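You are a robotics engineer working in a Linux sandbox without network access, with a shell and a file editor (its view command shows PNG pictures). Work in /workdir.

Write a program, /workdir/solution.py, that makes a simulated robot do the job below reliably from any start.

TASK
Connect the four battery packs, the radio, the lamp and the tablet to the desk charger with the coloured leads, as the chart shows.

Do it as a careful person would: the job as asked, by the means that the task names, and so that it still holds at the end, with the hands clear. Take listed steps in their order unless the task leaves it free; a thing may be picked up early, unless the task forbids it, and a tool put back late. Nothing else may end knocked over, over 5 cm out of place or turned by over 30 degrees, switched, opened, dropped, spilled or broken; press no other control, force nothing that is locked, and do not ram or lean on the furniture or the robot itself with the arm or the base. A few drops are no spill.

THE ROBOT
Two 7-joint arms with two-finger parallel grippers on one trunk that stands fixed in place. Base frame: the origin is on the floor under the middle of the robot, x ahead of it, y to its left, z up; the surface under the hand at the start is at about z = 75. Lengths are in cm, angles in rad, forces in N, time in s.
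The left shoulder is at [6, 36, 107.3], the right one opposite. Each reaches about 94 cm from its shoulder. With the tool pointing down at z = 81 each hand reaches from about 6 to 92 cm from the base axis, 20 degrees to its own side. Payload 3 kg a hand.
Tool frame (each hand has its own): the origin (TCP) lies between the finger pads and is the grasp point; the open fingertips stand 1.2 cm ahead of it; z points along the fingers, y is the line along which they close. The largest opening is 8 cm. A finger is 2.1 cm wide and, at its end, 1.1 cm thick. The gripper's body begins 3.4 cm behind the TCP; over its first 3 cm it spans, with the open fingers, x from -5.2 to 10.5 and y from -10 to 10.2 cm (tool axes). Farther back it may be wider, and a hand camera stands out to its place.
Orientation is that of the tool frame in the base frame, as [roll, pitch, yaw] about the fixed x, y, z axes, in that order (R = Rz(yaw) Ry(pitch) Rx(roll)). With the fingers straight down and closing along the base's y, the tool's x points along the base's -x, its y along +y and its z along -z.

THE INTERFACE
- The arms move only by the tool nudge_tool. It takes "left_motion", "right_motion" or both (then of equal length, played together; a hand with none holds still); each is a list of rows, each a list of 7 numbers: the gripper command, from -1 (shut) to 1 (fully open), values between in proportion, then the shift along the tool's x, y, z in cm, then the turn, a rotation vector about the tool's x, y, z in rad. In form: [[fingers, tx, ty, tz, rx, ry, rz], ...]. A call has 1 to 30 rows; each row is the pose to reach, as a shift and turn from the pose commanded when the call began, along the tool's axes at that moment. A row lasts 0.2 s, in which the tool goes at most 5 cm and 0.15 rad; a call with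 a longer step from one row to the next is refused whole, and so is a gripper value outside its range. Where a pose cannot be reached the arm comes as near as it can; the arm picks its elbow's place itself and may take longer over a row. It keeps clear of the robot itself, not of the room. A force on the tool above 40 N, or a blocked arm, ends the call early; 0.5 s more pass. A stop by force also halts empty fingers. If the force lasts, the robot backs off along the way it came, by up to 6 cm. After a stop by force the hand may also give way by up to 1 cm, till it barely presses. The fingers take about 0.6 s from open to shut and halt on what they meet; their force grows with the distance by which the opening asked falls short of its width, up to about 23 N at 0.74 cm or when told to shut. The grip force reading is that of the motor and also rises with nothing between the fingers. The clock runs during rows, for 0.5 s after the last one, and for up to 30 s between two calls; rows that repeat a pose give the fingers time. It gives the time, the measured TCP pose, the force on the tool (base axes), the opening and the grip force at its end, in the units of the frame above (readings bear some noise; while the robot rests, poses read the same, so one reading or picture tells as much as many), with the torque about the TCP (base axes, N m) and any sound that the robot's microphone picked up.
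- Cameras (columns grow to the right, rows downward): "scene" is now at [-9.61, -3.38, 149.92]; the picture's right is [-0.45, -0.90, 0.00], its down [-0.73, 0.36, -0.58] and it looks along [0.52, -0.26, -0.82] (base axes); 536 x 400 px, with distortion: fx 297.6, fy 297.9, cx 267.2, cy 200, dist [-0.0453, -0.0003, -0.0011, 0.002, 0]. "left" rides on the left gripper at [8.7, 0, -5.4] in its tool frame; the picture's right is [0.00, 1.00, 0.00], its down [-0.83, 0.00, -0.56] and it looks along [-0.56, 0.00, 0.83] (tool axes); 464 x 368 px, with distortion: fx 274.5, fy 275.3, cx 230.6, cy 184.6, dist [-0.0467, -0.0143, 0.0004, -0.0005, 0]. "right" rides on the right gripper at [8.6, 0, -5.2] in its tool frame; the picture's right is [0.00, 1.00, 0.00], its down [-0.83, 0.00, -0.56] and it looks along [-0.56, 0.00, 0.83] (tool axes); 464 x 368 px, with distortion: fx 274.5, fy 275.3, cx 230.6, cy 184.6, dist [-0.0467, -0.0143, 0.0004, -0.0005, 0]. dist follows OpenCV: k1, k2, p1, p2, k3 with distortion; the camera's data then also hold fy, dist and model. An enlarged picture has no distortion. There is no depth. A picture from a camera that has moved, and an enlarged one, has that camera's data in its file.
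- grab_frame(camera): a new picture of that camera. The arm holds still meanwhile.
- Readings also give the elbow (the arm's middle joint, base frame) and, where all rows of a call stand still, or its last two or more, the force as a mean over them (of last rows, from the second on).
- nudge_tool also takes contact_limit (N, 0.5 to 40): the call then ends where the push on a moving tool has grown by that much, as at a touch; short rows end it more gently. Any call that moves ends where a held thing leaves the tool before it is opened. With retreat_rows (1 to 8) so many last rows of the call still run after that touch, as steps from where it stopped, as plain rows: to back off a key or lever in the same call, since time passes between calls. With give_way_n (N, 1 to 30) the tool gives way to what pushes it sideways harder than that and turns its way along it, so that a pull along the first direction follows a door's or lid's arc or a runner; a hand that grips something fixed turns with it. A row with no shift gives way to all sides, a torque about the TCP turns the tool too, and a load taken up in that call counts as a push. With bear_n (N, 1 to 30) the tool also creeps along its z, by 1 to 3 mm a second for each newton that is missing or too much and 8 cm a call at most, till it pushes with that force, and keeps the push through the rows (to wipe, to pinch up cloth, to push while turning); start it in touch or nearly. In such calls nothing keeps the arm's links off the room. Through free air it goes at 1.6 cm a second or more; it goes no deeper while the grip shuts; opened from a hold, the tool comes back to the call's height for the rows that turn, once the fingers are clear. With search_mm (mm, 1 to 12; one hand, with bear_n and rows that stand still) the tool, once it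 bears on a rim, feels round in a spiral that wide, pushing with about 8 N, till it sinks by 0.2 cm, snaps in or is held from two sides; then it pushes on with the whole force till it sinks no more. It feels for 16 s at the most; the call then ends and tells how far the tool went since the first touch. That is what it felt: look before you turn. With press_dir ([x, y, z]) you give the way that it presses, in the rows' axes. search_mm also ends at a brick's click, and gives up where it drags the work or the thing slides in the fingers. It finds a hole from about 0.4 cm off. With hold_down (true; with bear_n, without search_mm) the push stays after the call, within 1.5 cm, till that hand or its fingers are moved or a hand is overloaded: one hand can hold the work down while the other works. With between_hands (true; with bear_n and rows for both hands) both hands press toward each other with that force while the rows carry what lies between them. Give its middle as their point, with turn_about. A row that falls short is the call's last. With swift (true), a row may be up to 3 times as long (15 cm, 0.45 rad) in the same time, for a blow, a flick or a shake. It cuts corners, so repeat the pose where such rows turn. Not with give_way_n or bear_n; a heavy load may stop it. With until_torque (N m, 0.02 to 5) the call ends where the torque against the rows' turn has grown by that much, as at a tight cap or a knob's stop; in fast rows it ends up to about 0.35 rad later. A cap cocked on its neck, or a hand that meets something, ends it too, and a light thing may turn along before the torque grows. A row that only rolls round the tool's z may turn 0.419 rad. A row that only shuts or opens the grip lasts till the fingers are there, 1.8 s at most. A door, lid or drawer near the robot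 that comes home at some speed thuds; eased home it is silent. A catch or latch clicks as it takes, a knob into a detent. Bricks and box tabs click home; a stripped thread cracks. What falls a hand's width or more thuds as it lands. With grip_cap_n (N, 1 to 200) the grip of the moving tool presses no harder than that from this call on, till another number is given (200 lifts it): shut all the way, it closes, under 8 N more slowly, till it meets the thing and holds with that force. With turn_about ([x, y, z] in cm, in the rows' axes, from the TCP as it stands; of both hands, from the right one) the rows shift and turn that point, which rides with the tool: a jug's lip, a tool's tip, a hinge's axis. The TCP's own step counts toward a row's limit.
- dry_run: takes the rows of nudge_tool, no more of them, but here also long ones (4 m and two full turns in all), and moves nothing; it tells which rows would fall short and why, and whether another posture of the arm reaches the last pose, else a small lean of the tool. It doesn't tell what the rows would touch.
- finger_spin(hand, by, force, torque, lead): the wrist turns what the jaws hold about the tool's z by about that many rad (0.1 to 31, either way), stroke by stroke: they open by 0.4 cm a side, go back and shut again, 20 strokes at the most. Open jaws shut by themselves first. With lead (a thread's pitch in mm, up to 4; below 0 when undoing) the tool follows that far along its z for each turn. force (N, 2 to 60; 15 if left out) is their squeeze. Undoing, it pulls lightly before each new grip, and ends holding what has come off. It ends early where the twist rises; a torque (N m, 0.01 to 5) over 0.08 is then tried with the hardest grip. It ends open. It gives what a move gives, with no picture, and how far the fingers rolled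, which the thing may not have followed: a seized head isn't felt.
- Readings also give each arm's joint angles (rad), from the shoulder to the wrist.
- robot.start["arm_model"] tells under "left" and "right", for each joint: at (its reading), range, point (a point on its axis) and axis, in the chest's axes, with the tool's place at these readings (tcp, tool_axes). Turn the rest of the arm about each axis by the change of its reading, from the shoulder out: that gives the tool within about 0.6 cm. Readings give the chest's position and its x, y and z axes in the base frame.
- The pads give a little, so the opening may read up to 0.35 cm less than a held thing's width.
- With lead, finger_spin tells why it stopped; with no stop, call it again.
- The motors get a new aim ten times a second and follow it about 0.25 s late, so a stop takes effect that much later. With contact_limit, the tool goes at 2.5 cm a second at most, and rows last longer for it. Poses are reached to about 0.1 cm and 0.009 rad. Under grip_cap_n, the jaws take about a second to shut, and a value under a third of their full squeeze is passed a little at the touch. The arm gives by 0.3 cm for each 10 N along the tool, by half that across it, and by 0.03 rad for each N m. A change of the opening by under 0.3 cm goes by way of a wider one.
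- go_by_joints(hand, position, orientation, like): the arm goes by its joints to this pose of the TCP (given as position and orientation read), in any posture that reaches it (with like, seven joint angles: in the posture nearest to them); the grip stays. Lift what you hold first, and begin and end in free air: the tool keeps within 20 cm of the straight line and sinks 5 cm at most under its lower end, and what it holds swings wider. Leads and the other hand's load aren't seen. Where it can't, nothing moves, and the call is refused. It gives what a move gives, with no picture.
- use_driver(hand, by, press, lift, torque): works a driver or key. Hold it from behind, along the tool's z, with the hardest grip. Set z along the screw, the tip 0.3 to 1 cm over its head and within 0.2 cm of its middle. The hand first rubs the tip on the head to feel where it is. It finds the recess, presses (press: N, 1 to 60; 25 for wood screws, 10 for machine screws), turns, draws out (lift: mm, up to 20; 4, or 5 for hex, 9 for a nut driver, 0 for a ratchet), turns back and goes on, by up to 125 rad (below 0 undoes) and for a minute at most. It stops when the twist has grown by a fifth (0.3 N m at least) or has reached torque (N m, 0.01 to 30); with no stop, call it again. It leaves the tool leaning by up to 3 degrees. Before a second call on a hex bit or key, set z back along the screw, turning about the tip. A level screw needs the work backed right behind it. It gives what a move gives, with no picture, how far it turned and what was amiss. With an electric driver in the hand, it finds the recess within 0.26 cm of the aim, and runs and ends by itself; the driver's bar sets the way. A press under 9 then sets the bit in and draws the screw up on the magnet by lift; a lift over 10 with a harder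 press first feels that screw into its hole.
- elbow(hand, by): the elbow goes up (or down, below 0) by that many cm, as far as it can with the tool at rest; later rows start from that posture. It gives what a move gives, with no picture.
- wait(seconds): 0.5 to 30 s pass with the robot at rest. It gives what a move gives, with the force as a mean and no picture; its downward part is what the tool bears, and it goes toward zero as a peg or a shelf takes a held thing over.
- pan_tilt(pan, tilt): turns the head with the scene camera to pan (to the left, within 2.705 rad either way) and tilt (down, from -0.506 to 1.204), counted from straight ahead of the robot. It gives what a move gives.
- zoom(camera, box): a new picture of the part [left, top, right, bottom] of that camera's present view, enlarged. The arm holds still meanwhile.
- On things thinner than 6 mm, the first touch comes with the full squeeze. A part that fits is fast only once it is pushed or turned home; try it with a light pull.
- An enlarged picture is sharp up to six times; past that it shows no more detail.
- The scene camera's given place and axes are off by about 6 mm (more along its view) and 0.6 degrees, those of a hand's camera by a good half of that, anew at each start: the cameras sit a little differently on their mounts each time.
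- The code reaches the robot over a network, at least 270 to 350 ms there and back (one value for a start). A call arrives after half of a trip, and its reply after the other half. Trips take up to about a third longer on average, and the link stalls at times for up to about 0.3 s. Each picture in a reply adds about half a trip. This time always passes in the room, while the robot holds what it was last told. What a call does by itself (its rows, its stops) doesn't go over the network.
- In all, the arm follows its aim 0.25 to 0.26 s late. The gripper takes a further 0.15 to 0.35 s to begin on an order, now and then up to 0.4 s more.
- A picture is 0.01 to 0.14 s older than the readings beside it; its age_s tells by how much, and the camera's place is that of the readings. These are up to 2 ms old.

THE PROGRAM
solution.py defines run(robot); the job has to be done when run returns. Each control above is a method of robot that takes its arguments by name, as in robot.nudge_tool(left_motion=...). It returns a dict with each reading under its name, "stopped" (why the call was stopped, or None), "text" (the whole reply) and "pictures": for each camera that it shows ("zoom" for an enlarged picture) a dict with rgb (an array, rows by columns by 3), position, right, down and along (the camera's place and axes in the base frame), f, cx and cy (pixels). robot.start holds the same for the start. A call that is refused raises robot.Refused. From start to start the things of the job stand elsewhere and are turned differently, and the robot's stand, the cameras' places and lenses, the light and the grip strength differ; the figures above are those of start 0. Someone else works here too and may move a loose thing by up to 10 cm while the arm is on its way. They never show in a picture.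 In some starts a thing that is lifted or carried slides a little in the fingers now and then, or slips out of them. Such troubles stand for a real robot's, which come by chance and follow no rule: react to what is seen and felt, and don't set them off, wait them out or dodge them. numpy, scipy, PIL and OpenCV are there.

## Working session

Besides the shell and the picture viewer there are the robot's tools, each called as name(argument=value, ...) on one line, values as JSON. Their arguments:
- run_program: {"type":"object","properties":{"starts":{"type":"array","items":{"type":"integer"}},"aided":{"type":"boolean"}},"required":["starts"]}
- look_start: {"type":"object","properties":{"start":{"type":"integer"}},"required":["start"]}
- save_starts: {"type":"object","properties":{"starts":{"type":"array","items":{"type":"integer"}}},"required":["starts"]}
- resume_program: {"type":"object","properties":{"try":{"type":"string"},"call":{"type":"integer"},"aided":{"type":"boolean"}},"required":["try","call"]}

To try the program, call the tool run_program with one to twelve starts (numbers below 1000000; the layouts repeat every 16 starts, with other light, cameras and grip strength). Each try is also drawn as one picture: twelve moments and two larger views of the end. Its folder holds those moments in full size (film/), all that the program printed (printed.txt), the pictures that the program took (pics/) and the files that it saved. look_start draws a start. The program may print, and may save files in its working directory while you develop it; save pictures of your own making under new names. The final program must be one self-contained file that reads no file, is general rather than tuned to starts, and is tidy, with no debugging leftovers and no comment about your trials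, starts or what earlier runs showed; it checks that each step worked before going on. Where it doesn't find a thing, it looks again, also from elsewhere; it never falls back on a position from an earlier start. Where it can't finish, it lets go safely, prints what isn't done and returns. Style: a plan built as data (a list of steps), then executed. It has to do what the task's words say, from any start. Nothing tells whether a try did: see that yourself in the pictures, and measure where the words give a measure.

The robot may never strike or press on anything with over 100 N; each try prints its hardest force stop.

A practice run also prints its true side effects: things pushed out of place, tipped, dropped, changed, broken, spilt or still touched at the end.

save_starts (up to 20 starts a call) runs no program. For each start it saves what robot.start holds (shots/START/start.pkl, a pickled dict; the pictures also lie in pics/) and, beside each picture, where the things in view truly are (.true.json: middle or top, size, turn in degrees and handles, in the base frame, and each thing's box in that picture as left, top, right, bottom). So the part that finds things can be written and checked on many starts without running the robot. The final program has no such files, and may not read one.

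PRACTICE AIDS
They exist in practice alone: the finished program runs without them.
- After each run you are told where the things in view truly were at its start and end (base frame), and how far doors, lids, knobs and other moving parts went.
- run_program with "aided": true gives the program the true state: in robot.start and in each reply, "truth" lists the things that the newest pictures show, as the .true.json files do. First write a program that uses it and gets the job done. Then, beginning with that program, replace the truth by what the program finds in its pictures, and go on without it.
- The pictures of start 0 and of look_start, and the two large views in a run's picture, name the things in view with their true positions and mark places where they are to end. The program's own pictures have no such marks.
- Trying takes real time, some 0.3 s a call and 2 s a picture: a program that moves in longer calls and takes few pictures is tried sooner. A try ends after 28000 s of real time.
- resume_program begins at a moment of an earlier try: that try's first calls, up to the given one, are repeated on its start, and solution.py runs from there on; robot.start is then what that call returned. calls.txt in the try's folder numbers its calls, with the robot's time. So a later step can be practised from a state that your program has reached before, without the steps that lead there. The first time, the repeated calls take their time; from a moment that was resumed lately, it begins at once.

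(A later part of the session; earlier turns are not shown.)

```bash
cd /workdir && sed -n 300,420p solution.py; echo ......; sed -n 700,980p solution.py
```

```text
# ---------------------------------------------------------------- pictures

class View:
    """A picture with its camera; `mount` corrects its given place and axes, `hidden` are hulls to ignore."""

    def __init__(self, picture, mount, hidden):
        self.picture, self.hidden = picture, hidden
        self.rgb = np.asarray(picture["rgb"], np.float32)
        self.focal = np.array([picture["f"], picture.get("fy", picture["f"])], float)
        self.centre = np.array([picture["cx"], picture["cy"]], float)
        dist = picture.get("dist")
        self.dist = np.zeros(5) if dist is None else np.asarray(dist, float)
        self.set_mount(mount)

    def set_mount(self, mount):
        axes = np.array([self.picture[k] for k in ("right", "down", "along")], float).T
        self.position = np.asarray(self.picture["position"], float) + axes @ mount[:3]
        self.axes = axes @ Rotation.from_rotvec(mount[3:6]).as_matrix()

    def project(self, points):
        q = (np.asarray(points, float) - self.position) @ self.axes
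        depth = np.maximum(q[..., 2], 0.5)
        x, y = q[..., 0] / depth, q[..., 1] / depth
        k1, k2, p1, p2, k3 = self.dist
        r2 = np.minimum(x * x + y * y, 1.6)
        gain = 1 + r2 * (k1 + r2 * (k2 + r2 * k3))
        xd = x * gain + 2 * p1 * x * y + p2 * (r2 + 2 * x * x)
        yd = y * gain + 2 * p2 * x * y + p1 * (r2 + 2 * y * y)
        return np.stack([xd, yd], -1) * self.focal + self.centre

    def rays(self, pixels):
        matrix = np.array([[self.focal[0], 0, self.centre[0]], [0, self.focal[1], self.centre[1]], [0, 0, 1]])
        xy = cv2.undistortPoints(np.asarray(pixels, float).reshape(-1, 1, 2), matrix, self.dist)[:, 0]
        return np.c_[xy, np.ones(len(xy))] @ self.axes.T

    def on_plane(self, pixels, axis, value):
        """Where the pixels' rays meet the plane `coordinate[axis] == value`."""
        rays = self.rays(pixels)
        return self.position + rays * ((value - self.position[axis]) / rays[:, axis])[:, None]

    def sample(self, points, image=None):
        """The picture (or an image of its size) at a grid of points, and which of them are in it."""
        image = self.rgb if image is None else image
        uv = self.project(points).astype(np.float32)
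        height, width = image.shape[:2]
        inside = (uv[..., 0] >= 0) & (uv[..., 0] <= width - 1) & (uv[..., 1] >= 0) & (uv[..., 1] <= height - 1)
        return cv2.remap(image, uv[..., 0], uv[..., 1], cv2.INTER_LINEAR, borderMode=cv2.BORDER_REPLICATE), inside

    def mask_of(self, hulls):
        mask = np.zeros(self.rgb.shape[:2], np.float32)
        for corners in hulls:
            if ((corners - self.position) @ self.axes[:, 2]).min() > 1:
                cv2.fillConvexPoly(mask, cv2.convexHull(self.project(corners).round().astype(np.int32)), 1.0)
        return mask

    def sort_colours(self, tint, table):
        """Works out the colour masks; `tint` is the table's colour in this camera, `table` are points on it."""
        self.blocked = self.mask_of(self.hidden)
        shade, seen = self.sample(table)
        shade = shade[seen & (self.sample(table, self.blocked)[0] == 0)] / tint
        brightness = np.percentile(shade.min(-1), 70) if len(shade) > 20 else 0.7
        white = tint * np.clip(brightness, 0.3, 2.0)
        self.masks = colour_masks(cv2.GaussianBlur(self.rgb, (0, 0), 0.6), white)
        for mask in self.masks.values():
            mask *= 1 - self.blocked
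        self.coloured = sum(self.masks[colour] for colour in HUES)
        return self

    def doubt_around(self, plug):
        """Hides what misleads about a held plug: its own cable beside it, and its top where that mirrors the room."""
        own = self.masks[plug.colour]
        size = int((plug.height - 0.15) * self.focal[0] / np.linalg.norm(plug.middle - self.position)) | 1
        solid = (ndimage.grey_closing(own, size // 4) > 0.4).astype(np.uint8)
        thick = cv2.morphologyEx(solid, cv2.MORPH_OPEN, cv2.getStructuringElement(cv2.MORPH_ELLIPSE, (size, size)))
        cable = ndimage.binary_dilation(ndimage.binary_erosion(solid > thick, iterations=size // 10), iterations=size // 5)
        top = grid([-plug.length, 0.1], [-plug.width / 2, plug.width / 2], [plug.height / 2 - 0.2, plug.height / 2])
        glare = self.mask_of([plug.front + top.reshape(-1, 3) @ plug.axes.T]) * (own < 0.8)
        self.blocked = np.max([self.blocked, glare, cable * (1 - self.mask_of([plug.corners(-0.1)]))], 0)
        return self

    def without(self, plug):
        """A copy of this view in which that plug is hidden."""
        view = copy.copy(self)
        view.blocked = np.maximum(self.blocked, self.mask_of([plug.corners(), plug.parts()[1][0]]))
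        return view

    def others(self, colour):
        """Where leads of another colour are; black ones are left out, as shadows look like them."""
        return np.minimum(self.coloured - (0 if colour == "black" else self.masks[colour]), 1)

    def covered(self, colour):
        """Where something of this colour may be hidden."""
        return np.maximum(self.others(colour), self.blocked)


def peaks(score, floor, size):
    rows, cols = np.nonzero((score == ndimage.maximum_filter(score, size)) & (score > floor))
    return sorted(zip(rows, cols), key=lambda at: -score[at])


# ---------------------------------------------------------------- colours

# hue, how far it may be off (degrees), full saturation
HUES = {"red": (0, 11, 0.7), "orange": (22, 11, 0.7), "yellow": (45, 12, 0.7),
        "green": (127, 40, 0.48), "blue": (217, 18, 0.65), "purple": (254, 18, 0.45)}
COLOURS = (*HUES, "black")


def colour_masks(rgb, white):
    """For each lead colour, how much of each pixel (0 to 1) has it; `white` is the light background's colour."""
    red, green, blue = np.moveaxis(rgb / np.asarray(white, np.float32), -1, 0)
    warm, fresh = red - (green + blue) / 2, (green - blue) * 0.866
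    value = np.maximum(np.maximum(red, green), blue)
    hue, chroma = np.degrees(np.arctan2(fresh, warm)), np.hypot(warm, fresh)
    saturation = chroma / (value + 0.05)
    masks = {}
    for colour, (middle, reach, full) in HUES.items():
        off = np.abs((hue - middle + 180) % 360 - 180)
        masks[colour] = (np.clip((saturation / full - 0.2) / 0.6, 0, 1) * np.clip((reach - off) / 4 + 0.5, 0, 1)
                         * np.clip((chroma - 0.05) / 0.05, 0, 1))
    masks["black"] = np.clip((0.52 - value) / 0.24, 0, 1) * np.clip((0.13 - chroma) / 0.05, 0, 1)
......
        own, seen = view.sample(self.centre + flat @ self.plane, view.masks[plug.colour])
        hidden = view.sample(self.centre + flat @ self.plane, view.covered(plug.colour))[0]
        if plug.colour == "black":
            own = ndimage.grey_closing(own, 7)
        self.points, usable = flat.reshape(-1, 2), (seen & (hidden < 0.3)).ravel()
        distance = self.distance(plug, 2)
        self.visible = usable[distance < 0].mean()
        cable, scale = self.flatten(np.array([plug.point(-plug.length - BOOT_LENGTH - more) for more in (0.4, 2.5)]))
        usable &= (distance < reach) & ((hull_distance(self.points, cable) > 0.45 * scale) | (distance < -0.1))
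        self.points, self.own = self.points[usable], own.ravel()[usable]

    def flatten(self, points):
        rays = points - self.eye
        scale = (self.centre - self.eye) @ self.sight / (rays @ self.sight)
        return rays @ self.plane.T * scale[:, None], scale.mean()

    def distance(self, plug, count=3):
        flat = [(*self.flatten(core), radius) for core, radius in plug.parts()[:count]]
        return np.min([hull_distance(self.points, core) - radius * scale for core, scale, radius in flat], 0)


def fit_plug(prior, views, spread):
    """The pose that matches the plug's outline in the pictures best; `spread` is how far `prior` may be off."""
    by = np.zeros(6)
    for reach, softness in ((0.7, 0.16), (0.45, 0.09), (0.3, 0.06)):
        plug = prior.moved(by)
        outlines = [Outline(view, plug, reach) for view in views]
        if min(len(outline.own) for outline in outlines) < 80:
            return plug
        own = np.concatenate([outline.own for outline in outlines])
        distance, *nudged = [np.concatenate([outline.distance(pose) for outline in outlines])
                             for pose in [plug] + [prior.moved(by + nudge) for nudge in 0.02 * np.eye(6)]]
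        slope, weight, change = (np.array(nudged) - distance).T / 0.02, 6 * softness, np.zeros(6)
        for _ in range(6):
            edge = np.tanh((distance + slope @ change) / softness)
            jacobian = slope * (0.5 * (edge * edge - 1) / softness)[:, None]
            change -= np.linalg.solve(weight * jacobian.T @ jacobian + np.diag(spread ** -2.0),
                                      weight * jacobian.T @ (0.5 - 0.5 * edge - own) + (by + change) / spread ** 2)
            change = np.clip(change, -reach, reach)
        by += change
    plug = prior.moved(by)
    overlaps = [np.array([0.5 - 0.5 * np.tanh(outline.distance(plug) / softness), outline.own]) for outline in outlines]
    plug.overlap = min(pair.min(0).sum() / (pair.max(0).sum() + 1e-6) for pair in overlaps)
    plug.match = plug.overlap * min(1, 0.4 + max(outline.visible for outline in outlines))
    return plug


def fit_seated(home, view):
    """The plug that belongs at `home` as a picture shows it, straight or askew; None if it isn't seen in its socket."""
    guesses = [home.at(home.front - abs(yaw) * heading(yaw), level(yaw)) for yaw in (0.0, 0.35, -0.35)]
    seen = max((fit_plug(guess, [view], SEATED) for guess in guesses), key=lambda plug: plug.overlap)
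    return seen if seen.overlap > 0.72 and np.linalg.norm(seen.point(0.4) - home.point(0.3)) < 0.55 else None


def misfit(seen, home):
    """How far a plug is from sitting straight and fully in its socket; up to 1 is as good as can be seen."""
    return max(abs(seen.yaw) / 0.08, (home.middle[0] + SEEMS_DEEPER[home.kind] - seen.middle[0]) / 0.15)


def plug_filters(yaw):
    """Averaging kernels for the two halves of a plug's body, its boot, and the places that it leaves free."""
    span = np.arange(-26, 27) * MAP_STEP
    x, y = np.meshgrid(span, span, indexing="ij")
    along, aside = x * np.cos(yaw) + y * np.sin(yaw), np.abs(y * np.cos(yaw) - x * np.sin(yaw))
    zones = ((0, 1.0, 0, 0.46), (-1.0, 0, 0, 0.46), (-2.5, -1.4, 0, 0.2), (1.6, 2.3, 0, 0.46), (-2.4, -1.7, 0.55, 0.9))
    masks = [(along > a) & (along <= b) & (aside >= c) & (aside < d) for a, b, c, d in zones]
    return [(mask / mask.sum()).astype(np.float32).ravel() for mask in masks]


PLUG_YAWS = np.arange(-18, 18) * np.pi / 18
PLUG_FILTERS = np.array([plug_filters(yaw) for yaw in PLUG_YAWS]).transpose(1, 2, 0)


def spot_plugs(view, colour, kinds, table):
    """What may be plugs of that colour on `table` (a grid MAP_STEP apart), each as {kind: its fit as that kind}."""
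    own, seen = view.sample(table + 0.6 * UP, view.masks[colour])
    if colour == "black":
        own = ndimage.grey_closing(own, 4)
    own = np.pad(own * seen, 26)
    filled = np.maximum(own, 0.5 * np.pad(view.sample(table + 0.6 * UP, view.covered(colour))[0] * seen, 26))
    solid = ndimage.uniform_filter(own, 9)[26:-26:2, 26:-26:2]
    spots = 2 * np.argwhere(solid > 0.45)[np.argsort(-solid[solid > 0.45])[:1200]]
    if not len(spots):
        return []
    own, filled = (np.array([image[i:i + 53, j:j + 53].ravel() for i, j in spots]) for image in (own, filled))
    front, rear, boot, ahead, beside = PLUG_FILTERS
    score = np.minimum(filled @ front, filled @ rear) + 0.4 * filled @ boot - 0.6 * own @ ahead - 0.5 * own @ beside
    found, tried = [], []
    for n in np.argsort(-score.max(1)):
        middle, yaw = table[tuple(spots[n])], PLUG_YAWS[score[n].argmax()]
        if score[n].max() < 0.7 or len(tried) == 4:
            break
        if all(np.linalg.norm(middle - other) > 1.1 for other in tried):
            tried.append(middle)
            guesses = [Plug(colour, kind, middle + heading(yaw) * 1.15 + UP * PLUG_SIZES[kind][2] / 2, level(yaw))
                       for kind in set(kinds)]
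            found.append({guess.kind: fit_lying(guess, view) for guess in guesses})
    neighbours = [max(fits.values(), key=lambda plug: plug.match) for fits in found]
    return [{kind: fit_beside(plug, neighbours, view) for kind, plug in fits.items()} for fits in found]


def fit_lying(guess, view):
    """A plug fitted as it lies on the table; one that stands on its side is given as if it lay flat there."""
    flat = fit_plug(guess, [view], LYING)
    if flat.kind == "round" or not 0.45 < flat.match < 0.72:
        return flat
    rise = (flat.width - flat.height) / 2 * UP
    standing = fit_plug(Plug(flat.colour, flat.kind, flat.front + rise, flat.axes, np.pi / 2), [view], LYING)
    laid = flat.at(standing.front - rise, standing.axes)
    laid.match = 0.8 * standing.match
    return max(flat, laid, key=lambda plug: plug.match)


def fit_beside(plug, neighbours, view):
    """The plug fitted anew, if it matches better once a plug that may lie against it is left out of the picture."""
    near = [other for other in neighbours if plug.match < 0.8 and other.match > 0.55
            and plug.width < np.linalg.norm(other.middle - plug.middle) < plug.length + 0.5]
    return max([plug] + [fit_plug(plug, [view.without(other)], LYING) for other in near], key=lambda plug: plug.match)


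def best_plugs(spotted, kinds):
    """Of the spotted ones, the different plugs that match the kinds best; one for each kind, or None."""
    def worth(plugs):
        real = [plug for plug in plugs if plug]
        if any(np.linalg.norm(a.middle - b.middle) < 1.0 for a, b in itertools.combinations(real, 2)):
            return -1
        return sum(plug.match - 0.66 for plug in real)

    return max(itertools.product(*([None] + [fits[kind] for fits in spotted] for kind in kinds)), key=worth)


# ---------------------------------------------------------------- the desk

SHOULDER = np.array([6.0, -36.0, 107.3])
SOCKET_HEIGHT, CABLE_LENGTH, TABLE_DEPTH, WALL_BESIDE_TABLET, WALL_BESIDE_PACKS = 3.6, 38.5, 31.0, 8.9, 68.0

# first and last socket of a thing, how far it reaches beyond them, how far behind the faces it begins, its height
BLOCKS = (("pack 1", "pack 4", 2.0, 0.0, 7.2), ("port 1", "port C", 2.8, 0.0, 6.7), ("radio", "radio", 4.2, 0.0, 8.6),
          ("lamp", "lamp", 3.2, 0.0, 5.6), ("lamp", "lamp", 1.0, 0.3, 11.3), ("lamp", "lamp", 2.0, 0.6, 11.3),
          ("lamp", "lamp", 3.0, 1.2, 11.3), ("tablet", "tablet", 4.4, 0.0, 6.0),
          ("tablet", "tablet", 4.4, 1.7, 7.0), ("tablet", "tablet", 4.4, 3.2, 8.3), ("tablet", "tablet", 4.4, 4.5, 9.8),
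          ("pack 1", "tablet", 0.0, 11.0, 32.0))

# turns of a plug (yaw, pitch, roll) with which it still goes into its socket, the straightest first
LEANS = ((0, 0, 0), (0, 0.04, 0), (0, 0, -0.07), (-0.06, 0, 0.06), (-0.11, 0, 0.12), (-0.12, 0, 0.14),
         (0, 0.09, 0), (0, 0.04, -0.13), (-0.12, 0.04, 0.14), (-0.1, 0.07, 0.15))


def hand_hull():
    """Points on the gripper's body, its camera and the wrist, in the tool frame."""
    middle = ((1.6, 2.35), (2.45, 2.5), (3.45, 3.0), (4.25, 3.65), (5.2, 4.55), (5.2, 7.0))
    sides = ((1.6, 2.55), (2.5, 2.9), (3.3, 3.3), (4.3, 4.3), (4.6, 5.3), (4.6, 7.0))
    ends = ((1.6, 3.0), (2.5, 3.3), (3.25, 4.05), (4.0, 5.0), (4.0, 7.5))
    body = [(side * x, y, -back) for y in np.linspace(-9.6, 9.6, 17) for side in (1, -1)
            for x, back in (middle if abs(y) < 2.5 else sides if abs(y) < 7 else ends)]
    camera = [(x, y, -back) for x, back in ((8.0, 3.9), (10.4, 5.55), (10.4, 8.0)) for y in (-2.5, 0, 2.5)]
    wrist = [heading(np.arange(12) * np.pi / 6) * radius - back * UP for radius, back in ((6.0, 14), (7.5, 23))]
    return np.concatenate([body, camera, grid([-2, 2], [-10.2, 10.2], -9).reshape(-1, 3), *wrist])


HULL = hand_hull()


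def hull_points(positions, rotations):
    return positions[..., None, :] + HULL @ np.swapaxes(rotations, -1, -2)


def finger_points(positions, rotations, openings):
    """Points on the fingers, for one pose or for many."""
    finger = np.array([(x, y, z) for x in (-PAD_HALF_WIDTH, PAD_HALF_WIDTH)
                       for y, z in ((0, PAD_REACH), (FINGER_THICKNESS, PAD_REACH), (0, 0), (1.4, 0), (2.4, -1.6))])
    finger = finger + np.multiply.outer(openings, LEFT / 2)[..., None, :]
    return positions[..., None, :] + np.concatenate([finger, finger * (1, -1, 1)], -2) @ np.swapaxes(rotations, -1, -2)


def spare_reach(positions, rotations):
    """How much farther the arm could stretch."""
    along = rotations[..., 2]
    wrist = positions - 21.0 * along - SHOULDER
    ahead = (wrist * along).sum(-1)
    return 71.0 - np.hypot(np.sqrt((wrist * wrist).sum(-1) - ahead * ahead) - 8.8, ahead)


def spare_fold(positions, rotations):
    """How much closer to the shoulder the wrist could come."""
    return np.linalg.norm((positions - 21.0 * rotations[..., 2] - SHOULDER)[..., :2], axis=-1) - 19.5


class Desk:
    """The devices and the wall as the sockets place them, and what is plugged in."""

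    def __init__(self, sockets):
        self.sockets, self.plugged, self.lying = sockets, {}, {}
        self.face, _, height = np.median(list(sockets.values()), 0)
        self.top = height - SOCKET_HEIGHT + np.clip(TABLE + SOCKET_HEIGHT - height, -0.1, 0.1)
        self.wall, self.edge = sockets["tablet"][1] - WALL_BESIDE_TABLET, sockets["pack 1"][1] + 8.5
        self.table = grid(np.arange(self.face - TABLE_DEPTH, self.face - 0.4, MAP_STEP),
                          np.arange(self.wall + 0.2, self.edge, MAP_STEP), self.top)
        self.leads = {colour: np.zeros(self.table.shape[:2], np.float32) for colour in COLOURS}
        self.loops = {}
        self.blocks = [((self.face + behind, sockets[last][1] - beyond, 0),
                        (self.face + 40, sockets[first][1] + beyond, self.top + tall))
                       for first, last, beyond, behind, tall in BLOCKS]
        self.blocks.append(((-100, -200, 0), (200, self.wall, 300)))

    def room(self, positions, rotations, openings, plugs=None):
        """How far the hand stays from the devices, the wall and these plugs, or else all that are in their sockets."""
        points = np.concatenate([hull_points(positions, rotations), finger_points(positions, rotations, openings)], -2)
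        blocks = list(self.blocks)
        for plug in self.plugged.values() if plugs is None else plugs:
            corners = plug.corners()
            blocks.append(((corners[:, 0].min() - BOOT_LENGTH, corners[:, 1].min(), 0), corners.max(0)))
        points = np.moveaxis(points, -1, 0).astype(np.float32, order="C")
        room = np.inf
        for low, high in np.array(blocks, np.float32):
            x, y, z = (np.maximum(start - along, along - end) for along, start, end in zip(points, low, high))
            room = np.minimum(room, np.maximum(np.maximum(x, y), z).min(-1))
        return room

    def shapes(self):
        """The corners of boxes that hold the devices."""
        return [grid([low[0] - 0.5, low[0] + 8], [low[1] - 0.6, high[1] + 0.6], [self.top, high[2]]).reshape(-1, 3)
                for low, high in self.blocks[:-2]]

    def off_the_wall(self, position, rotation, margin=1.2):
        """The pose, shifted to the left if the hand would come closer to the wall."""
        return position + LEFT * max(0, self.wall + margin - hull_points(position, rotation)[:, 1].min()), rotation

    def way_in(self, held, socket):
        """The number of the first lean with which the hand can bring the held plug home, or None."""
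        for number, lean in enumerate(LEANS):
            position, rotation = held.hand_pose(self.sockets[socket], level(*lean))
            clear = hull_points(position, rotation)[:, 2].min() > self.top + 0.6 and spare_reach(position, rotation) > 0
            if clear and self.room(position, rotation, held.width, plugs=()) > 0.2:
                return number
        return None

    def around(self, place, reach):
        """The slices of the table's grid within `reach` of a place."""
        middle = (place[:2] - self.table[0, 0, :2]) / MAP_STEP
        return tuple(slice(int(np.clip(at - reach / MAP_STEP, 0, size - 2)), int(max(2, at + reach / MAP_STEP)))
                     for at, size in zip(middle, self.table.shape))

    def note_leads(self, view):
        """Takes over from a picture from above where the leads lie."""
        blocked, seen = view.sample(self.table + 0.3 * UP, view.blocked)
        seen &= blocked == 0
        pixels = view.project(self.table + 0.3 * UP).astype(np.float32)
        for colour, lead in self.leads.items():
            lead[seen] = cv2.remap(view.masks[colour], pixels, None, cv2.INTER_LINEAR)[seen]

    def cuts(self, colour):
        """A map of where this lead is seen cut in two, as by another one that lies on it."""
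        pieces, count = ndimage.label(self.leads[colour] > (0.6 if colour == "black" else 0.35), np.ones((3, 3)))
        pieces *= (np.bincount(pieces.ravel()) > (130 if colour == "black" else 60))[pieces]
        return ndimage.maximum_filter(pieces, 17) > ndimage.minimum_filter(np.where(pieces, pieces, count + 1), 17)

    def loop(self, sockets):
        """Points along a lead as it will lie when it is in both sockets."""
        ends = np.array([self.sockets[socket] for socket in sockets])
        half = abs(ends[0, 1] - ends[1, 1]) / 2
        depth = np.sqrt(max(9, 2 * (CABLE_LENGTH / np.pi) ** 2 - half ** 2))
        return ends.mean(0) - 3.3 * FORWARD - (depth, half, 0) * heading(np.linspace(-np.pi / 2, np.pi / 2, 40))

    def expect_loop(self, colour, sockets):
        line = np.round((self.loop(sockets) - self.table[0, 0])[:, 1::-1] / MAP_STEP).astype(np.int32)
        self.loops[colour] = cv2.polylines(np.zeros_like(self.leads[colour]), [line], False, 1.0, 4)

    def sweep(self, sockets, ys):
        """How far before the faces a lead in these sockets can come to lie, at these places along the row."""
        first, second = (self.sockets[socket][1] for socket in sockets)
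        half = abs(first - second) / 2
        share = np.maximum(0, 1 - ((ys - (first + second) / 2) / (half + 4)) ** 2)
        return (share > 0) * (3.3 + np.sqrt(share * ((CABLE_LENGTH / 2) ** 2 - half ** 2 - SOCKET_HEIGHT ** 2)))

    def intrusion(self, leads, points):
        """How far these points on the table lie within the loops of leads, each given by its sockets."""
        depth = np.max([np.zeros(points.shape[:-1]), *(self.sweep(sockets, points[..., 1]) for sockets in leads)], 0)
        return np.where(depth > 0, points[..., 0] - (self.face - depth), -np.inf)

    def look_up(self, image, points):
```

```bash
cd /workdir && sed -n 980,1380p solution.py
```

```text
    def look_up(self, image, points):
        """The values of a map of the table at these points."""
        at = np.round((points[..., :2] - self.table[0, 0, :2]) / MAP_STEP).astype(int)
        at = np.clip(at, 0, np.array(image.shape) - 1)
        return image[at[..., 0], at[..., 1]]

    def spots(self, depth, step):
        """Places on the table, clear of the devices and the wall, up to `depth` before the sockets."""
        return grid(np.arange(self.face - depth, self.face - 7, step), np.arange(self.wall + 11.5, self.edge - 4, step),
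                    self.top).reshape(-1, 3)

    def crowding(self, colour, places):
        """How bad these places are for a plug: other leads lie or will lie there, or there is little room."""
        others = sum(lead + 0.5 * self.loops[other] for other, lead in self.leads.items() if other != colour)
        crowd = ndimage.uniform_filter(others, (45, 45)) + 0.5 * ndimage.uniform_filter(others, (20, 20))
        return (60 * self.look_up(crowd, places) + 2 * np.maximum(0, self.wall + 13 - places[:, 1])
                + 1.5 * np.maximum(0, np.abs(self.face - 16.5 - places[:, 0]) - 8.5)
                + 0.06 * np.maximum(0, 8 - spare_fold(places - 0.7 * FORWARD, attitude(0, 0.45))) ** 2)

    def free_spot(self, colour, near, anchor):
        """A place for a plug in the open, near a place and not too far from the plug at `anchor`, if there is one."""
        spots = self.spots(23, 0.5)
        cost = self.crowding(colour, spots) + 0.25 * np.linalg.norm((spots - near)[:, :2], axis=1)
        if anchor is not None:
            cost += np.maximum(0, np.linalg.norm(spots - anchor, axis=1) - 0.7 * CABLE_LENGTH)
        return spots[cost.argmin()]

    def parking_spot(self, plug, leads, others):
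        """A place behind a plug for it to wait, outside the loops of `leads` and apart from the `others`."""
        spots = self.spots(25, 0.5)
        cost = self.crowding(plug.colour, spots) + np.abs(spots - plug.middle) @ (0.15, 0.3, 0)
        cost += 3 * np.maximum(0, self.intrusion(leads, spots + 2.4 * FORWARD))
        for other in others:
            apart = (spots - other.middle)[:, :2]
            if other.colour == plug.colour:
                cost += 1.5 * np.maximum(0, 4.5 - apart[:, 1] * np.sign(plug.middle[1] - other.middle[1]))
            else:
                cost += 2 * np.maximum(0, 4.5 - np.linalg.norm(apart, axis=1))
        return spots[cost.argmin()]


# ---------------------------------------------------------------- grasps

Grasp = namedtuple("Grasp", "position rotation opening cost")

WEAK_PATCH, FIRM_PATCH, REGRASP_COST, HOPELESS, OVER_CABLES, OVER_TABLE = 0.25, 0.42, 2.5, 9.0, 0.45, 0.1

# how long a stretch of a cable may be hidden where it is traced
NARROW_GAP, WIDE_GAP = 1.3, 4.0

# spare opening and the hand's shift to the left; the wide ones sweep a plug away from the wall as they shut
JAWS = ((0.55, 0), (1.2, 0), (1.2, 0.3), (1.2, -0.3), (2.0, 0.6), (2.0, -0.6), (3.4, 1.3), (4.8, 2.0), (6.2, 2.7))


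def choices(turns, pitches, rolls, backs, lifts):
    """Rows of: turn against the plug, pitch, roll, TCP behind the plug's front, fingertips' lift, and JAWS."""
    return np.array([(*hold, *jaws) for *hold, jaws in itertools.product(turns, pitches, rolls, backs, lifts, JAWS)])


PLUG_CHOICES = choices(np.linspace(-0.6, 0.6, 9), (-0.3, 0, 0.2, 0.35, 0.48, 0.55),
                       (0, 0.08, -0.08, 0.15, -0.15, 0.28, -0.28), (1.0, 1.85, 2.05, 2.3), (0, OVER_CABLES))
CABLE_CHOICES = choices(np.linspace(-0.8, 0.8, 9), (-0.25, 0, 0.15, 0.3), (0,), (1.4,), (0,))


def tip_depth(pitch):
    """How far the fingertips' lowest corner is below the TCP."""
    return PAD_HALF_WIDTH * np.abs(np.sin(pitch)) + PAD_REACH * np.cos(pitch)


def patch(held):
    """The area in which each pad touches the held plug."""
    steps = (np.arange(20) + 0.5) / 20
    side = held.front + grid(-steps * held.length, 0, (steps - 0.5) * held.height) @ held.axes.T
    return np.mean((np.abs(side[..., 0]) < PAD_HALF_WIDTH) & (np.abs(side[..., 2]) < PAD_REACH)) * held.length * held.height


def clutter(desk, plug):
    """Maps of what is in the fingers' way: cables low enough to pass over, and what stands higher."""
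    low, high = np.zeros((2, *desk.table.shape[:2]), np.float32)
    part = desk.around(plug.middle, 10)
    along, aside, _ = np.moveaxis((desk.table[part] - plug.front) @ level(plug.yaw), -1, 0)
    fringe = (np.abs(aside) < plug.width / 2 + 0.3) & (along < 1.2) & (along > -4.2)
    body = (np.abs(aside) < plug.width / 2 - 0.15) & (along < -0.15) & (along > 0.15 - plug.length)
    for colour, lead in desk.leads.items():
        itself = fringe if colour == plug.colour else fringe & ~body & (colour == "black")
        lead = np.clip(2 * lead[part] - 0.5, 0, 1) * ~itself
        low[part] = np.maximum(low[part], lead)
        high[part] = np.maximum(high[part], ndimage.grey_dilation(np.maximum(ndimage.grey_opening(lead, 7), lead * body), 3))
    for other in desk.lying.values():
        if np.linalg.norm(other.middle - plug.middle) > 1:
            from_tip = np.linalg.norm((desk.table[part] - other.point(other.tip / 2))[..., :2], axis=-1)
            high[part] = np.maximum(high[part], from_tip < 0.6)
    for seated in desk.plugged.values():
        offset = desk.table[part] - seated.front
        high[part] = np.maximum(high[part], 4 * ((np.abs(offset[..., 1]) < 0.6) & (offset[..., 0] > -8)))
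    return low, high


def hand_poses(desk, plug, rows):
    """The hand's positions, rotations and openings for these choices."""
    turn, pitch, roll, back, lift, spare, aside = rows.T
    yaw, grip = plug.yaw + turn, plug.point(-1.4)
    openings = plug.width + spare + 2.0 * np.abs(np.sin(turn)) + plug.height * np.abs(np.sin(roll - plug.roll)) / 2
    lowest = desk.top + OVER_TABLE + lift + tip_depth(pitch) + (openings / 2 + FINGER_THICKNESS) * np.abs(np.sin(roll))
    heights = np.maximum(lowest, grip[2] - plug.height / 2 + tip_depth(pitch) - 0.2)
    sideways = aside + (heights - grip[2]) * np.tan(roll)
    positions = grip - (back - 1.4)[:, None] * heading(yaw) + sideways[:, None] * heading(yaw + np.pi / 2)
    positions[:, 2] = heights
    return positions, attitude(yaw, pitch, roll), openings


def cheapest(desk, plug, rows, cost):
    """The best of the choices that leave the hand room, once what is in the fingers' way is counted; or None."""
    turn, _, roll, _, lift, spare, aside = rows.T
    positions, rotations, openings = hand_poses(desk, plug, rows)
    tilt, fold = np.clip(plug.roll, -0.3, 0.3) * plug.tilted, spare_fold(positions, rotations)
    raised = lift + (plug.width + 1.5 + 2 * np.maximum(0, aside * np.sign(roll))) * np.abs(roll) - 5 * np.maximum(0, tilt * roll)
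    possible = (openings <= 8) & (np.abs(plug.yaw + turn) < 2.2) & (raised <= max(0, plug.height - 0.4)) & (fold > 0)
    cramped = np.maximum(0, 9 - fold) ** 2 * (0.1 if plug.kind == "cable" else 0.025)
    cost = np.where(possible, cost + 1.5 * np.abs(turn) + 4 * turn ** 2 + 6 * np.abs(roll - tilt) + lift + cramped
                    + 0.3 * np.abs(spare - 1.2) + 0.4 * (spare < 1) + 0.3 * np.abs(aside), np.inf)
    low, high = clutter(desk, plug)
    x, y = grid(np.linspace(-1, 1, 9) * PAD_HALF_WIDTH, np.linspace(-1, 1, 25), 0).reshape(-1, 3).T[:2]
    best, order = None, np.argsort(cost)
    for some in np.split(order, np.arange(250, len(order), 250)):
        bound = best.cost if best else HOPELESS
        if cost[some[0]] > bound:
            break
        hull = hull_points(positions[some], rotations[some]).min(1)
        keep = (hull[:, 2] > desk.top + 0.4) & (hull[:, 1] > desk.wall + 0.45)
        keep &= spare_reach(positions[some], rotations[some]) > 0
        some, close = some[keep], hull[keep, 2] < desk.top + 1.3
        span = openings[some, None] / 2 + FINGER_THICKNESS + 0.15
        tips = np.stack(np.broadcast_arrays(x, y * span, PAD_REACH), -1)
        tips = tips @ rotations[some].transpose(0, 2, 1) + positions[some, None]
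        above = tips[..., 2] - desk.top
        in_the_way = (desk.look_up(low, tips) * np.where(above < OVER_CABLES + 0.05, 1, 0.1)
                      + 2 * desk.look_up(high, tips) * (above < 1.5))
        total = cost[some] + 0.4 * close + 16 * span[:, 0] * in_the_way.mean(1)
        some, total = some[total < bound], total[total < bound]
        if len(some):
            total[desk.room(positions[some], rotations[some], openings[some]) < 0.3] = np.inf
            if np.isfinite(total.min()):
                n = some[total.argmin()]
                best = Grasp(positions[n], rotations[n], openings[n], total.min())
    return best


@functools.cache
def hold_costs(desk, kind, socket, tilted, slope):
    """For each of PLUG_CHOICES, how badly the plug would then sit in the fingers for this socket, if there is one."""
    plug = Plug(None, kind, np.zeros(3), level(0, slope))
    _, pitch, roll, back, lift, _, _ = PLUG_CHOICES.T
    raised = lift + np.abs(roll) * (0.5 if tilted else plug.width + 1.5) / 2
    holds, which = np.unique(np.c_[pitch, back, raised], axis=0, return_inverse=True)
    extra = []
    for tilt, behind, above in holds:
        position = plug.point(-1.4) + (1.4 - behind, 0, tip_depth(tilt) + OVER_TABLE + above - plug.height / 2)
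        held = plug.seen_from(position, attitude(0, tilt))
        area = patch(held)
        lean = None if area < FIRM_PATCH + 0.05 else desk.way_in(held, socket) if socket else 0
        extra.append(np.inf if area < WEAK_PATCH else REGRASP_COST if lean is None else 0.15 * lean)
    unusual = 0.8 * np.abs(pitch - slope - (0.35 if socket else 0.2)) + 0.8 * (pitch < 0) + 0.5 * np.abs(back - 1.85)
    return np.array(extra)[which.ravel()] + unusual


def plan_grasp(desk, plug, socket, misses=0, most_pitch=np.inf):
    """The best way to take a plug for this socket, or None; after a miss the choice is varied."""
    cost = hold_costs(desk, plug.kind, socket, plug.tilted, int(plug.pitch / 0.15) * 0.15)
    cost = np.where(PLUG_CHOICES[:, 1] <= most_pitch, cost, np.inf)
    chance = np.random.default_rng(misses)
    for column in PLUG_CHOICES.T if misses else ():
        values, which = np.unique(column, return_inverse=True)
        cost += 0.5 * chance.random(len(values))[which]
    return cheapest(desk, plug, PLUG_CHOICES, cost)


def trace_cable(desk, plug, widest_gap=NARROW_GAP):
    """Points on a plug's lead, how clearly each is seen, and how far along the lead it is from the plug's middle."""
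    lead = ndimage.uniform_filter(desk.leads[plug.colour], 3)[::2, ::2]
    points = np.r_[[plug.middle * (1, 1, 0) + desk.top * UP], desk.table[::2, ::2][lead > 0.4]]
    tree = cKDTree(points)
    return points, np.r_[0, lead[lead > 0.4]], dijkstra(tree.sparse_distance_matrix(tree, widest_gap).tocsr(), indices=0)


def threaded(desk, plug, colours):
    """How far from a plug its cable comes out from under leads of these colours; 0 if none lies on it near the plug."""
    points, _, along = trace_cable(desk, plug)
    over = desk.cuts(plug.colour) & (sum(desk.leads[colour] for colour in colours) > 0.6)
    under = along[desk.look_up(ndimage.uniform_filter(over * 121.0, 11), points) > 6]
    return under[under < 13].max() if np.any(under < 8.5) else 0


def hemmed_in(desk, plug, colours):
    """Whether a lead of these colours lies so close beside a plug that the fingers would take it along."""
    zone = plug.front + grid(np.arange(-2.9, -0.8, 0.1), np.linspace(-1, 1, 25) * (plug.width / 2 + 0.6), 0) @ level(plug.yaw).T
    return any(np.mean(desk.look_up(desk.leads[colour], zone) > 0.6) > 0.1 for colour in colours)


def cable_pieces(desk, plug, beyond, widest_gap):
    """Pieces of a plug's cable, each with its distance from the plug's middle and the heading that leads there."""
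    points, clearness, along = trace_cable(desk, plug, widest_gap)
    for distance in range(max(4, int(beyond + 2.5)), 23):
        ring = np.abs(along - distance) < 0.3
        if ring.any():
            near = np.linalg.norm(points - points[np.argmax(ring * clearness)], axis=1) < 1.1
            if np.ptp(along[near]) > 1.2:
                toward = (along[near].mean() - along[near]) @ points[near]
                yaw = np.arctan2(toward[1], toward[0])
                facing = np.arctan(np.tan(yaw))
                front = points[near].mean(0) + CABLE_RADIUS * UP + 1.4 * heading(facing)
                yield distance, yaw, Plug(plug.colour, "cable", front, level(facing))


def plan_pinch(desk, piece, extra_cost=0.0):
    """The best way to take hold of a piece of cable, or None."""
    return cheapest(desk, piece, CABLE_CHOICES, 2 * np.abs(CABLE_CHOICES[:, 1]) + extra_cost)


def plan_drag(desk, plug, anchor, misses=0, beyond=0):
    """Where to pinch a plug's cable, `beyond` what lies on it, and the poses that draw the plug into the open; or None."""
    ends, chance = desk.spots(29, 2.0), np.random.default_rng(misses)

    def pinches(widest_gap):
        found = [(plan_pinch(desk, piece, 0.2 * distance + chance.random() * min(3, misses)), distance, yaw)
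                 for distance, yaw, piece in cable_pieces(desk, plug, beyond, widest_gap)]
        return sorted((pinch for pinch in found if pinch[0]), key=lambda pinch: pinch[0].cost)[:3]

    for grasp, distance, yaw in pinches(NARROW_GAP) or pinches(WIDE_GAP):
        toward = (plug.middle - ends) * (1, 1, 0)
        far, yaws = np.linalg.norm(toward, axis=1), np.arctan2(toward[:, 1], toward[:, 0])
        cost = desk.crowding(plug.colour, ends + distance * heading(yaws)) + 0.1 * far + 5 * np.maximum(0, np.abs(yaws) - 1)
        bends = np.angle(np.exp(1j * (yaws - yaw)))
        if beyond:
            cost += 1.5 * np.maximum(0, distance + beyond + 4.5 - far) + 4 * np.maximum(0, np.abs(bends) - 0.5)
        cost[(far < distance + 3.5) | (spare_fold(ends, attitude()) < 9)] = np.inf
        if anchor is not None:
            cost[np.linalg.norm(ends - anchor, axis=1) > CABLE_LENGTH - distance] = np.inf
        start = grasp.position + 1.2 * UP, grasp.rotation
        facing = np.arctan2(-grasp.rotation[0, 1], grasp.rotation[1, 1])
        for n in np.argsort(cost)[:min(40, np.isfinite(cost).sum())]:
            turned = np.clip(facing + bends[n], -1.5, 1.5)
            poses = [start] + poses_along(start, [(np.r_[ends[n, :2], start[0][2]], attitude(turned))], 1.0)
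            if desk.room(*map(np.array, zip(*poses)), np.zeros(len(poses))).min() > 0.3:
                return grasp, poses, plug.at(ends[n] + (distance + plug.length / 2) * heading(yaws[n]), level(yaws[n]))
    return None


def plan_haul(desk, plug):
    """Where to pinch a plug's cable, and the poses that draw in its far end, which is out of sight; or None."""
    for distance, _, piece in reversed(list(cable_pieces(desk, plug, 12, WIDE_GAP))):
        grasp, ends = plan_pinch(desk, piece), desk.spots(13, 1.0)
        ends = ends[np.linalg.norm(ends - plug.middle, axis=1) < distance - 6]
        if grasp and len(ends):
            end = ends[np.argmin(desk.crowding(plug.colour, ends) - np.linalg.norm(ends - grasp.position, axis=1))]
            lifted = [(place + 8 * UP, grasp.rotation) for place in (grasp.position + 5 * FORWARD, end)]
            poses = poses_along((grasp.position, grasp.rotation), [*lifted, (end + 3 * UP, grasp.rotation)], 1.0)
            if desk.room(*map(np.array, zip(*poses)), np.zeros(len(poses))).min() > 0.3:
                return grasp, poses
    return None


def plan_press(desk, plug, socket):
    """For a plug askew in its socket: the hand's rotation, its opening and position astride the cable, and one in line."""
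    mouth, boot = desk.sockets[socket], plug.point(-plug.length - BOOT_LENGTH)
    yaw, pitch, roll = grid((0, -0.06, -0.12), (0, 0.15, 0.3, 0.45, 0.55), (0, 0.12, 0.2, 0.28)).reshape(-1, 3).T
    rotations, aside = attitude(yaw, pitch, roll), (boot - mouth)[1]
    pressing = mouth - (plug.length, 0, 0.2) - rotations @ (-PAD_HALF_WIDTH, 0, PAD_REACH)
    in_line = pressing - FORWARD * (0.5 + max(0, mouth[0] - plug.front[0]))
    astride, opening = in_line + aside / 2 * LEFT, abs(aside) + 1.2
    distant = [other for other in desk.plugged.values() if abs(other.front[1] - mouth[1]) > 5]
    room = np.minimum(*(desk.room(at, rotations, np.full(len(at), opening), distant) for at in (pressing, astride)))
    possible = (room > 0.25) & (spare_reach(pressing, rotations) > 0.5)
    if not possible.any():
        raise Trouble("its plug sits askew, out of the hand's reach")
    best = np.argmin(np.where(possible, 3 * np.abs(yaw) + pitch + roll - np.minimum(room, 0.6), np.inf))
    return rotations[best], opening, astride[best], in_line[best]


def left_lying(plug, anchor):
    """Roughly how a plug will lie once the other end of its lead is at `anchor`."""
    apart = plug.middle[1] - anchor[1]
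    share = np.clip((abs(apart) - 10) / 22, 0, 1)
    yaw = (1 - share) * plug.yaw + share * np.copysign(1.35, apart)
    return plug.at(plug.middle + heading(yaw) * plug.length / 2, level(yaw))


# ---------------------------------------------------------------- the work

# where the sockets are looked at from: place along the row from the packs' middle, yaw, pitch, roll
STATIONS = ((0, 0, -0.1, 0), (-2, 0.5, 0.4, -0.25), (1, -0.2, 0.35, 0), (-10, -0.6, 0.1, 0.2), (-20, 0, 0.45, 0),
            (-23, 0.7, 0.1, -0.2), (-30, -0.7, 0.1, 0.25), (-42, -0.3, 0.35, 0.1), (-38, 0.3, 0.3, 0.2),
            (-50, -0.1, 0.4, 0.15), (-52, -0.6, 0.1, 0), (-54, -0.3, 0.2, 0.25))
MORE_STATIONS = ((-54, -0.2, 0.45, 0.25), (-46, 0, 0.2, 0.1), (-36, -0.2, 0.45, 0), (-26, 0.2, 0.3, 0),
                 (-16, -0.2, 0.3, 0), (-4, 0, 0.45, 0), (1, 0.2, 0.3, -0.1))
OVERVIEWS = ((42, -15, 112), (50, 0, 114), (36, 0, 110), (55, -15, 116))
HOVER, CARRY_HEIGHT, FREEING_LIFT, TOW_PULL, SNAG_FORCE = 4.5, 8.0, 17.0, 14.0, 2.2
UPRIGHT = attitude(0, -0.1)


class Blocked(Trouble):
    """The plug can't be taken up where it lies."""


class Askew(Trouble):
    """The plug stands on its side."""


class Snagged(Trouble):
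    """The lead or the hand caught on something."""


class Lost(Trouble):
    """The plug isn't in any picture."""


def within_reach(position, rotation):
    """The pose, drawn toward the shoulder if the arm would be stretched, or away from it if the arm would be cramped."""
    toward = (SHOULDER - position) * (1, 1, 0)
    shift = 1.2 * max(0, 2.5 - spare_reach(position, rotation)) - max(0, 13 - spare_fold(position, rotation))
    return position + toward / np.linalg.norm(toward) * shift, rotation


class Worker:
    """Does the steps of the plan with the right hand."""

    def __init__(self, robot):
        self.robot, self.hand = robot, Hand(robot, "right")
        self.desk = self.tint = self.held = None
        self.colour_of, self.partner, self.order = {}, {}, ()
        self.holds, self.snags, self.stuck = {}, dict.fromkeys(COLOURS, 0), []
        self.askew, self.pressed = {}, []

    # ---- getting to know the desk

    def make_room(self):
        """Takes the left hand out of the way."""
        left = Hand(self.robot, "left")
        left.move((np.array([38, left.position[1], 110]), attitude()), [30, 48, 108], step=4)

    def survey(self):
        """Finds the sockets and reads the chart."""
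        for place in OVERVIEWS:
            self.hand.move((place, attitude()))
            packs = find_packs(self.hand.picture())
            if packs is not None and self.find_sockets(packs):
                return self.read_chart()
        raise Trouble("the sockets weren't found")

    def find_sockets(self, packs):
        hand, views = self.hand, []
        face, middle, height = packs + SOCKET_HEIGHT * UP
        hand.arm.wall = middle - WALL_BESIDE_PACKS
        hand.reach(hand.aim, (np.array([face - 14, middle - 4, height + 20]), attitude(0, 0.2)))
        for stations in (STATIONS, MORE_STATIONS):
            for along, *angles in stations:
                target = np.array([face, middle + along, height])
                pose = within_reach(*pose_to_see(target - 1.4 * UP, 19, attitude(*angles)))
                with contextlib.suppress(Awkward):
                    hand.reach(hand.aim, pose, then=[(pose[0] + 4 * LEFT, UPRIGHT)])
                    views.append(hand.picture(target, 22))
            for band, scatter in ((2.0, 1.5), (1.0, 0.4), (1.0, 0.25)):
                sightings = [s for view in views
                             for s in spot_sockets(view, face, (middle - 66, middle + 10), (height - band, height + band))]
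                groups = group_sightings(sightings, scatter) if sightings else []
                if len(groups) < 6:
                    break
                hand.mount, places = calibrate(groups, hand.mount)
                face, _, height = np.median(places, 0)
                for view in views:
                    view.set_mount(hand.mount)
            else:
                sockets = name_sockets(groups, places)
                if sockets:
                    self.desk = Desk(sockets)
                    hand.arm.wall = self.desk.wall
                    return True
        hand.shift(15 * UP)
        return False

    def read_chart(self):
        for back, aside, pitch in ((30, 0, 0.5), (28, 6, 0.45), (32, -6, 0.55), (34, -12, 0.5), (34, 12, 0.5), (24, 0, 0.35)):
            middle = self.desk.sockets["port A"] + (18, aside - 1, 15)
            self.travel(middle + (-back, 0, 22), attitude(0, pitch), opening=8)
            chart = read_chart(self.hand.picture(middle, 54), middle)
            if chart:
                for colour, (port, device) in chart.items():
                    self.colour_of.update({port: colour, device: colour})
                    self.partner.update({port: device, device: port})
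                    self.desk.expect_loop(colour, (port, device))
                return
        raise Trouble("the chart couldn't be read")

    # ---- moving and looking

    def upright(self, position):
        """A pose near this place, in the open and with the wrist well bent, from which the arm can go anywhere."""
        x, y, z = position
        x = np.clip(x, SHOULDER[0] + 28, self.desk.face - 13)
        return self.desk.off_the_wall(np.array([x, y, max(z, self.desk.top + CARRY_HEIGHT)]), UPRIGHT)
```

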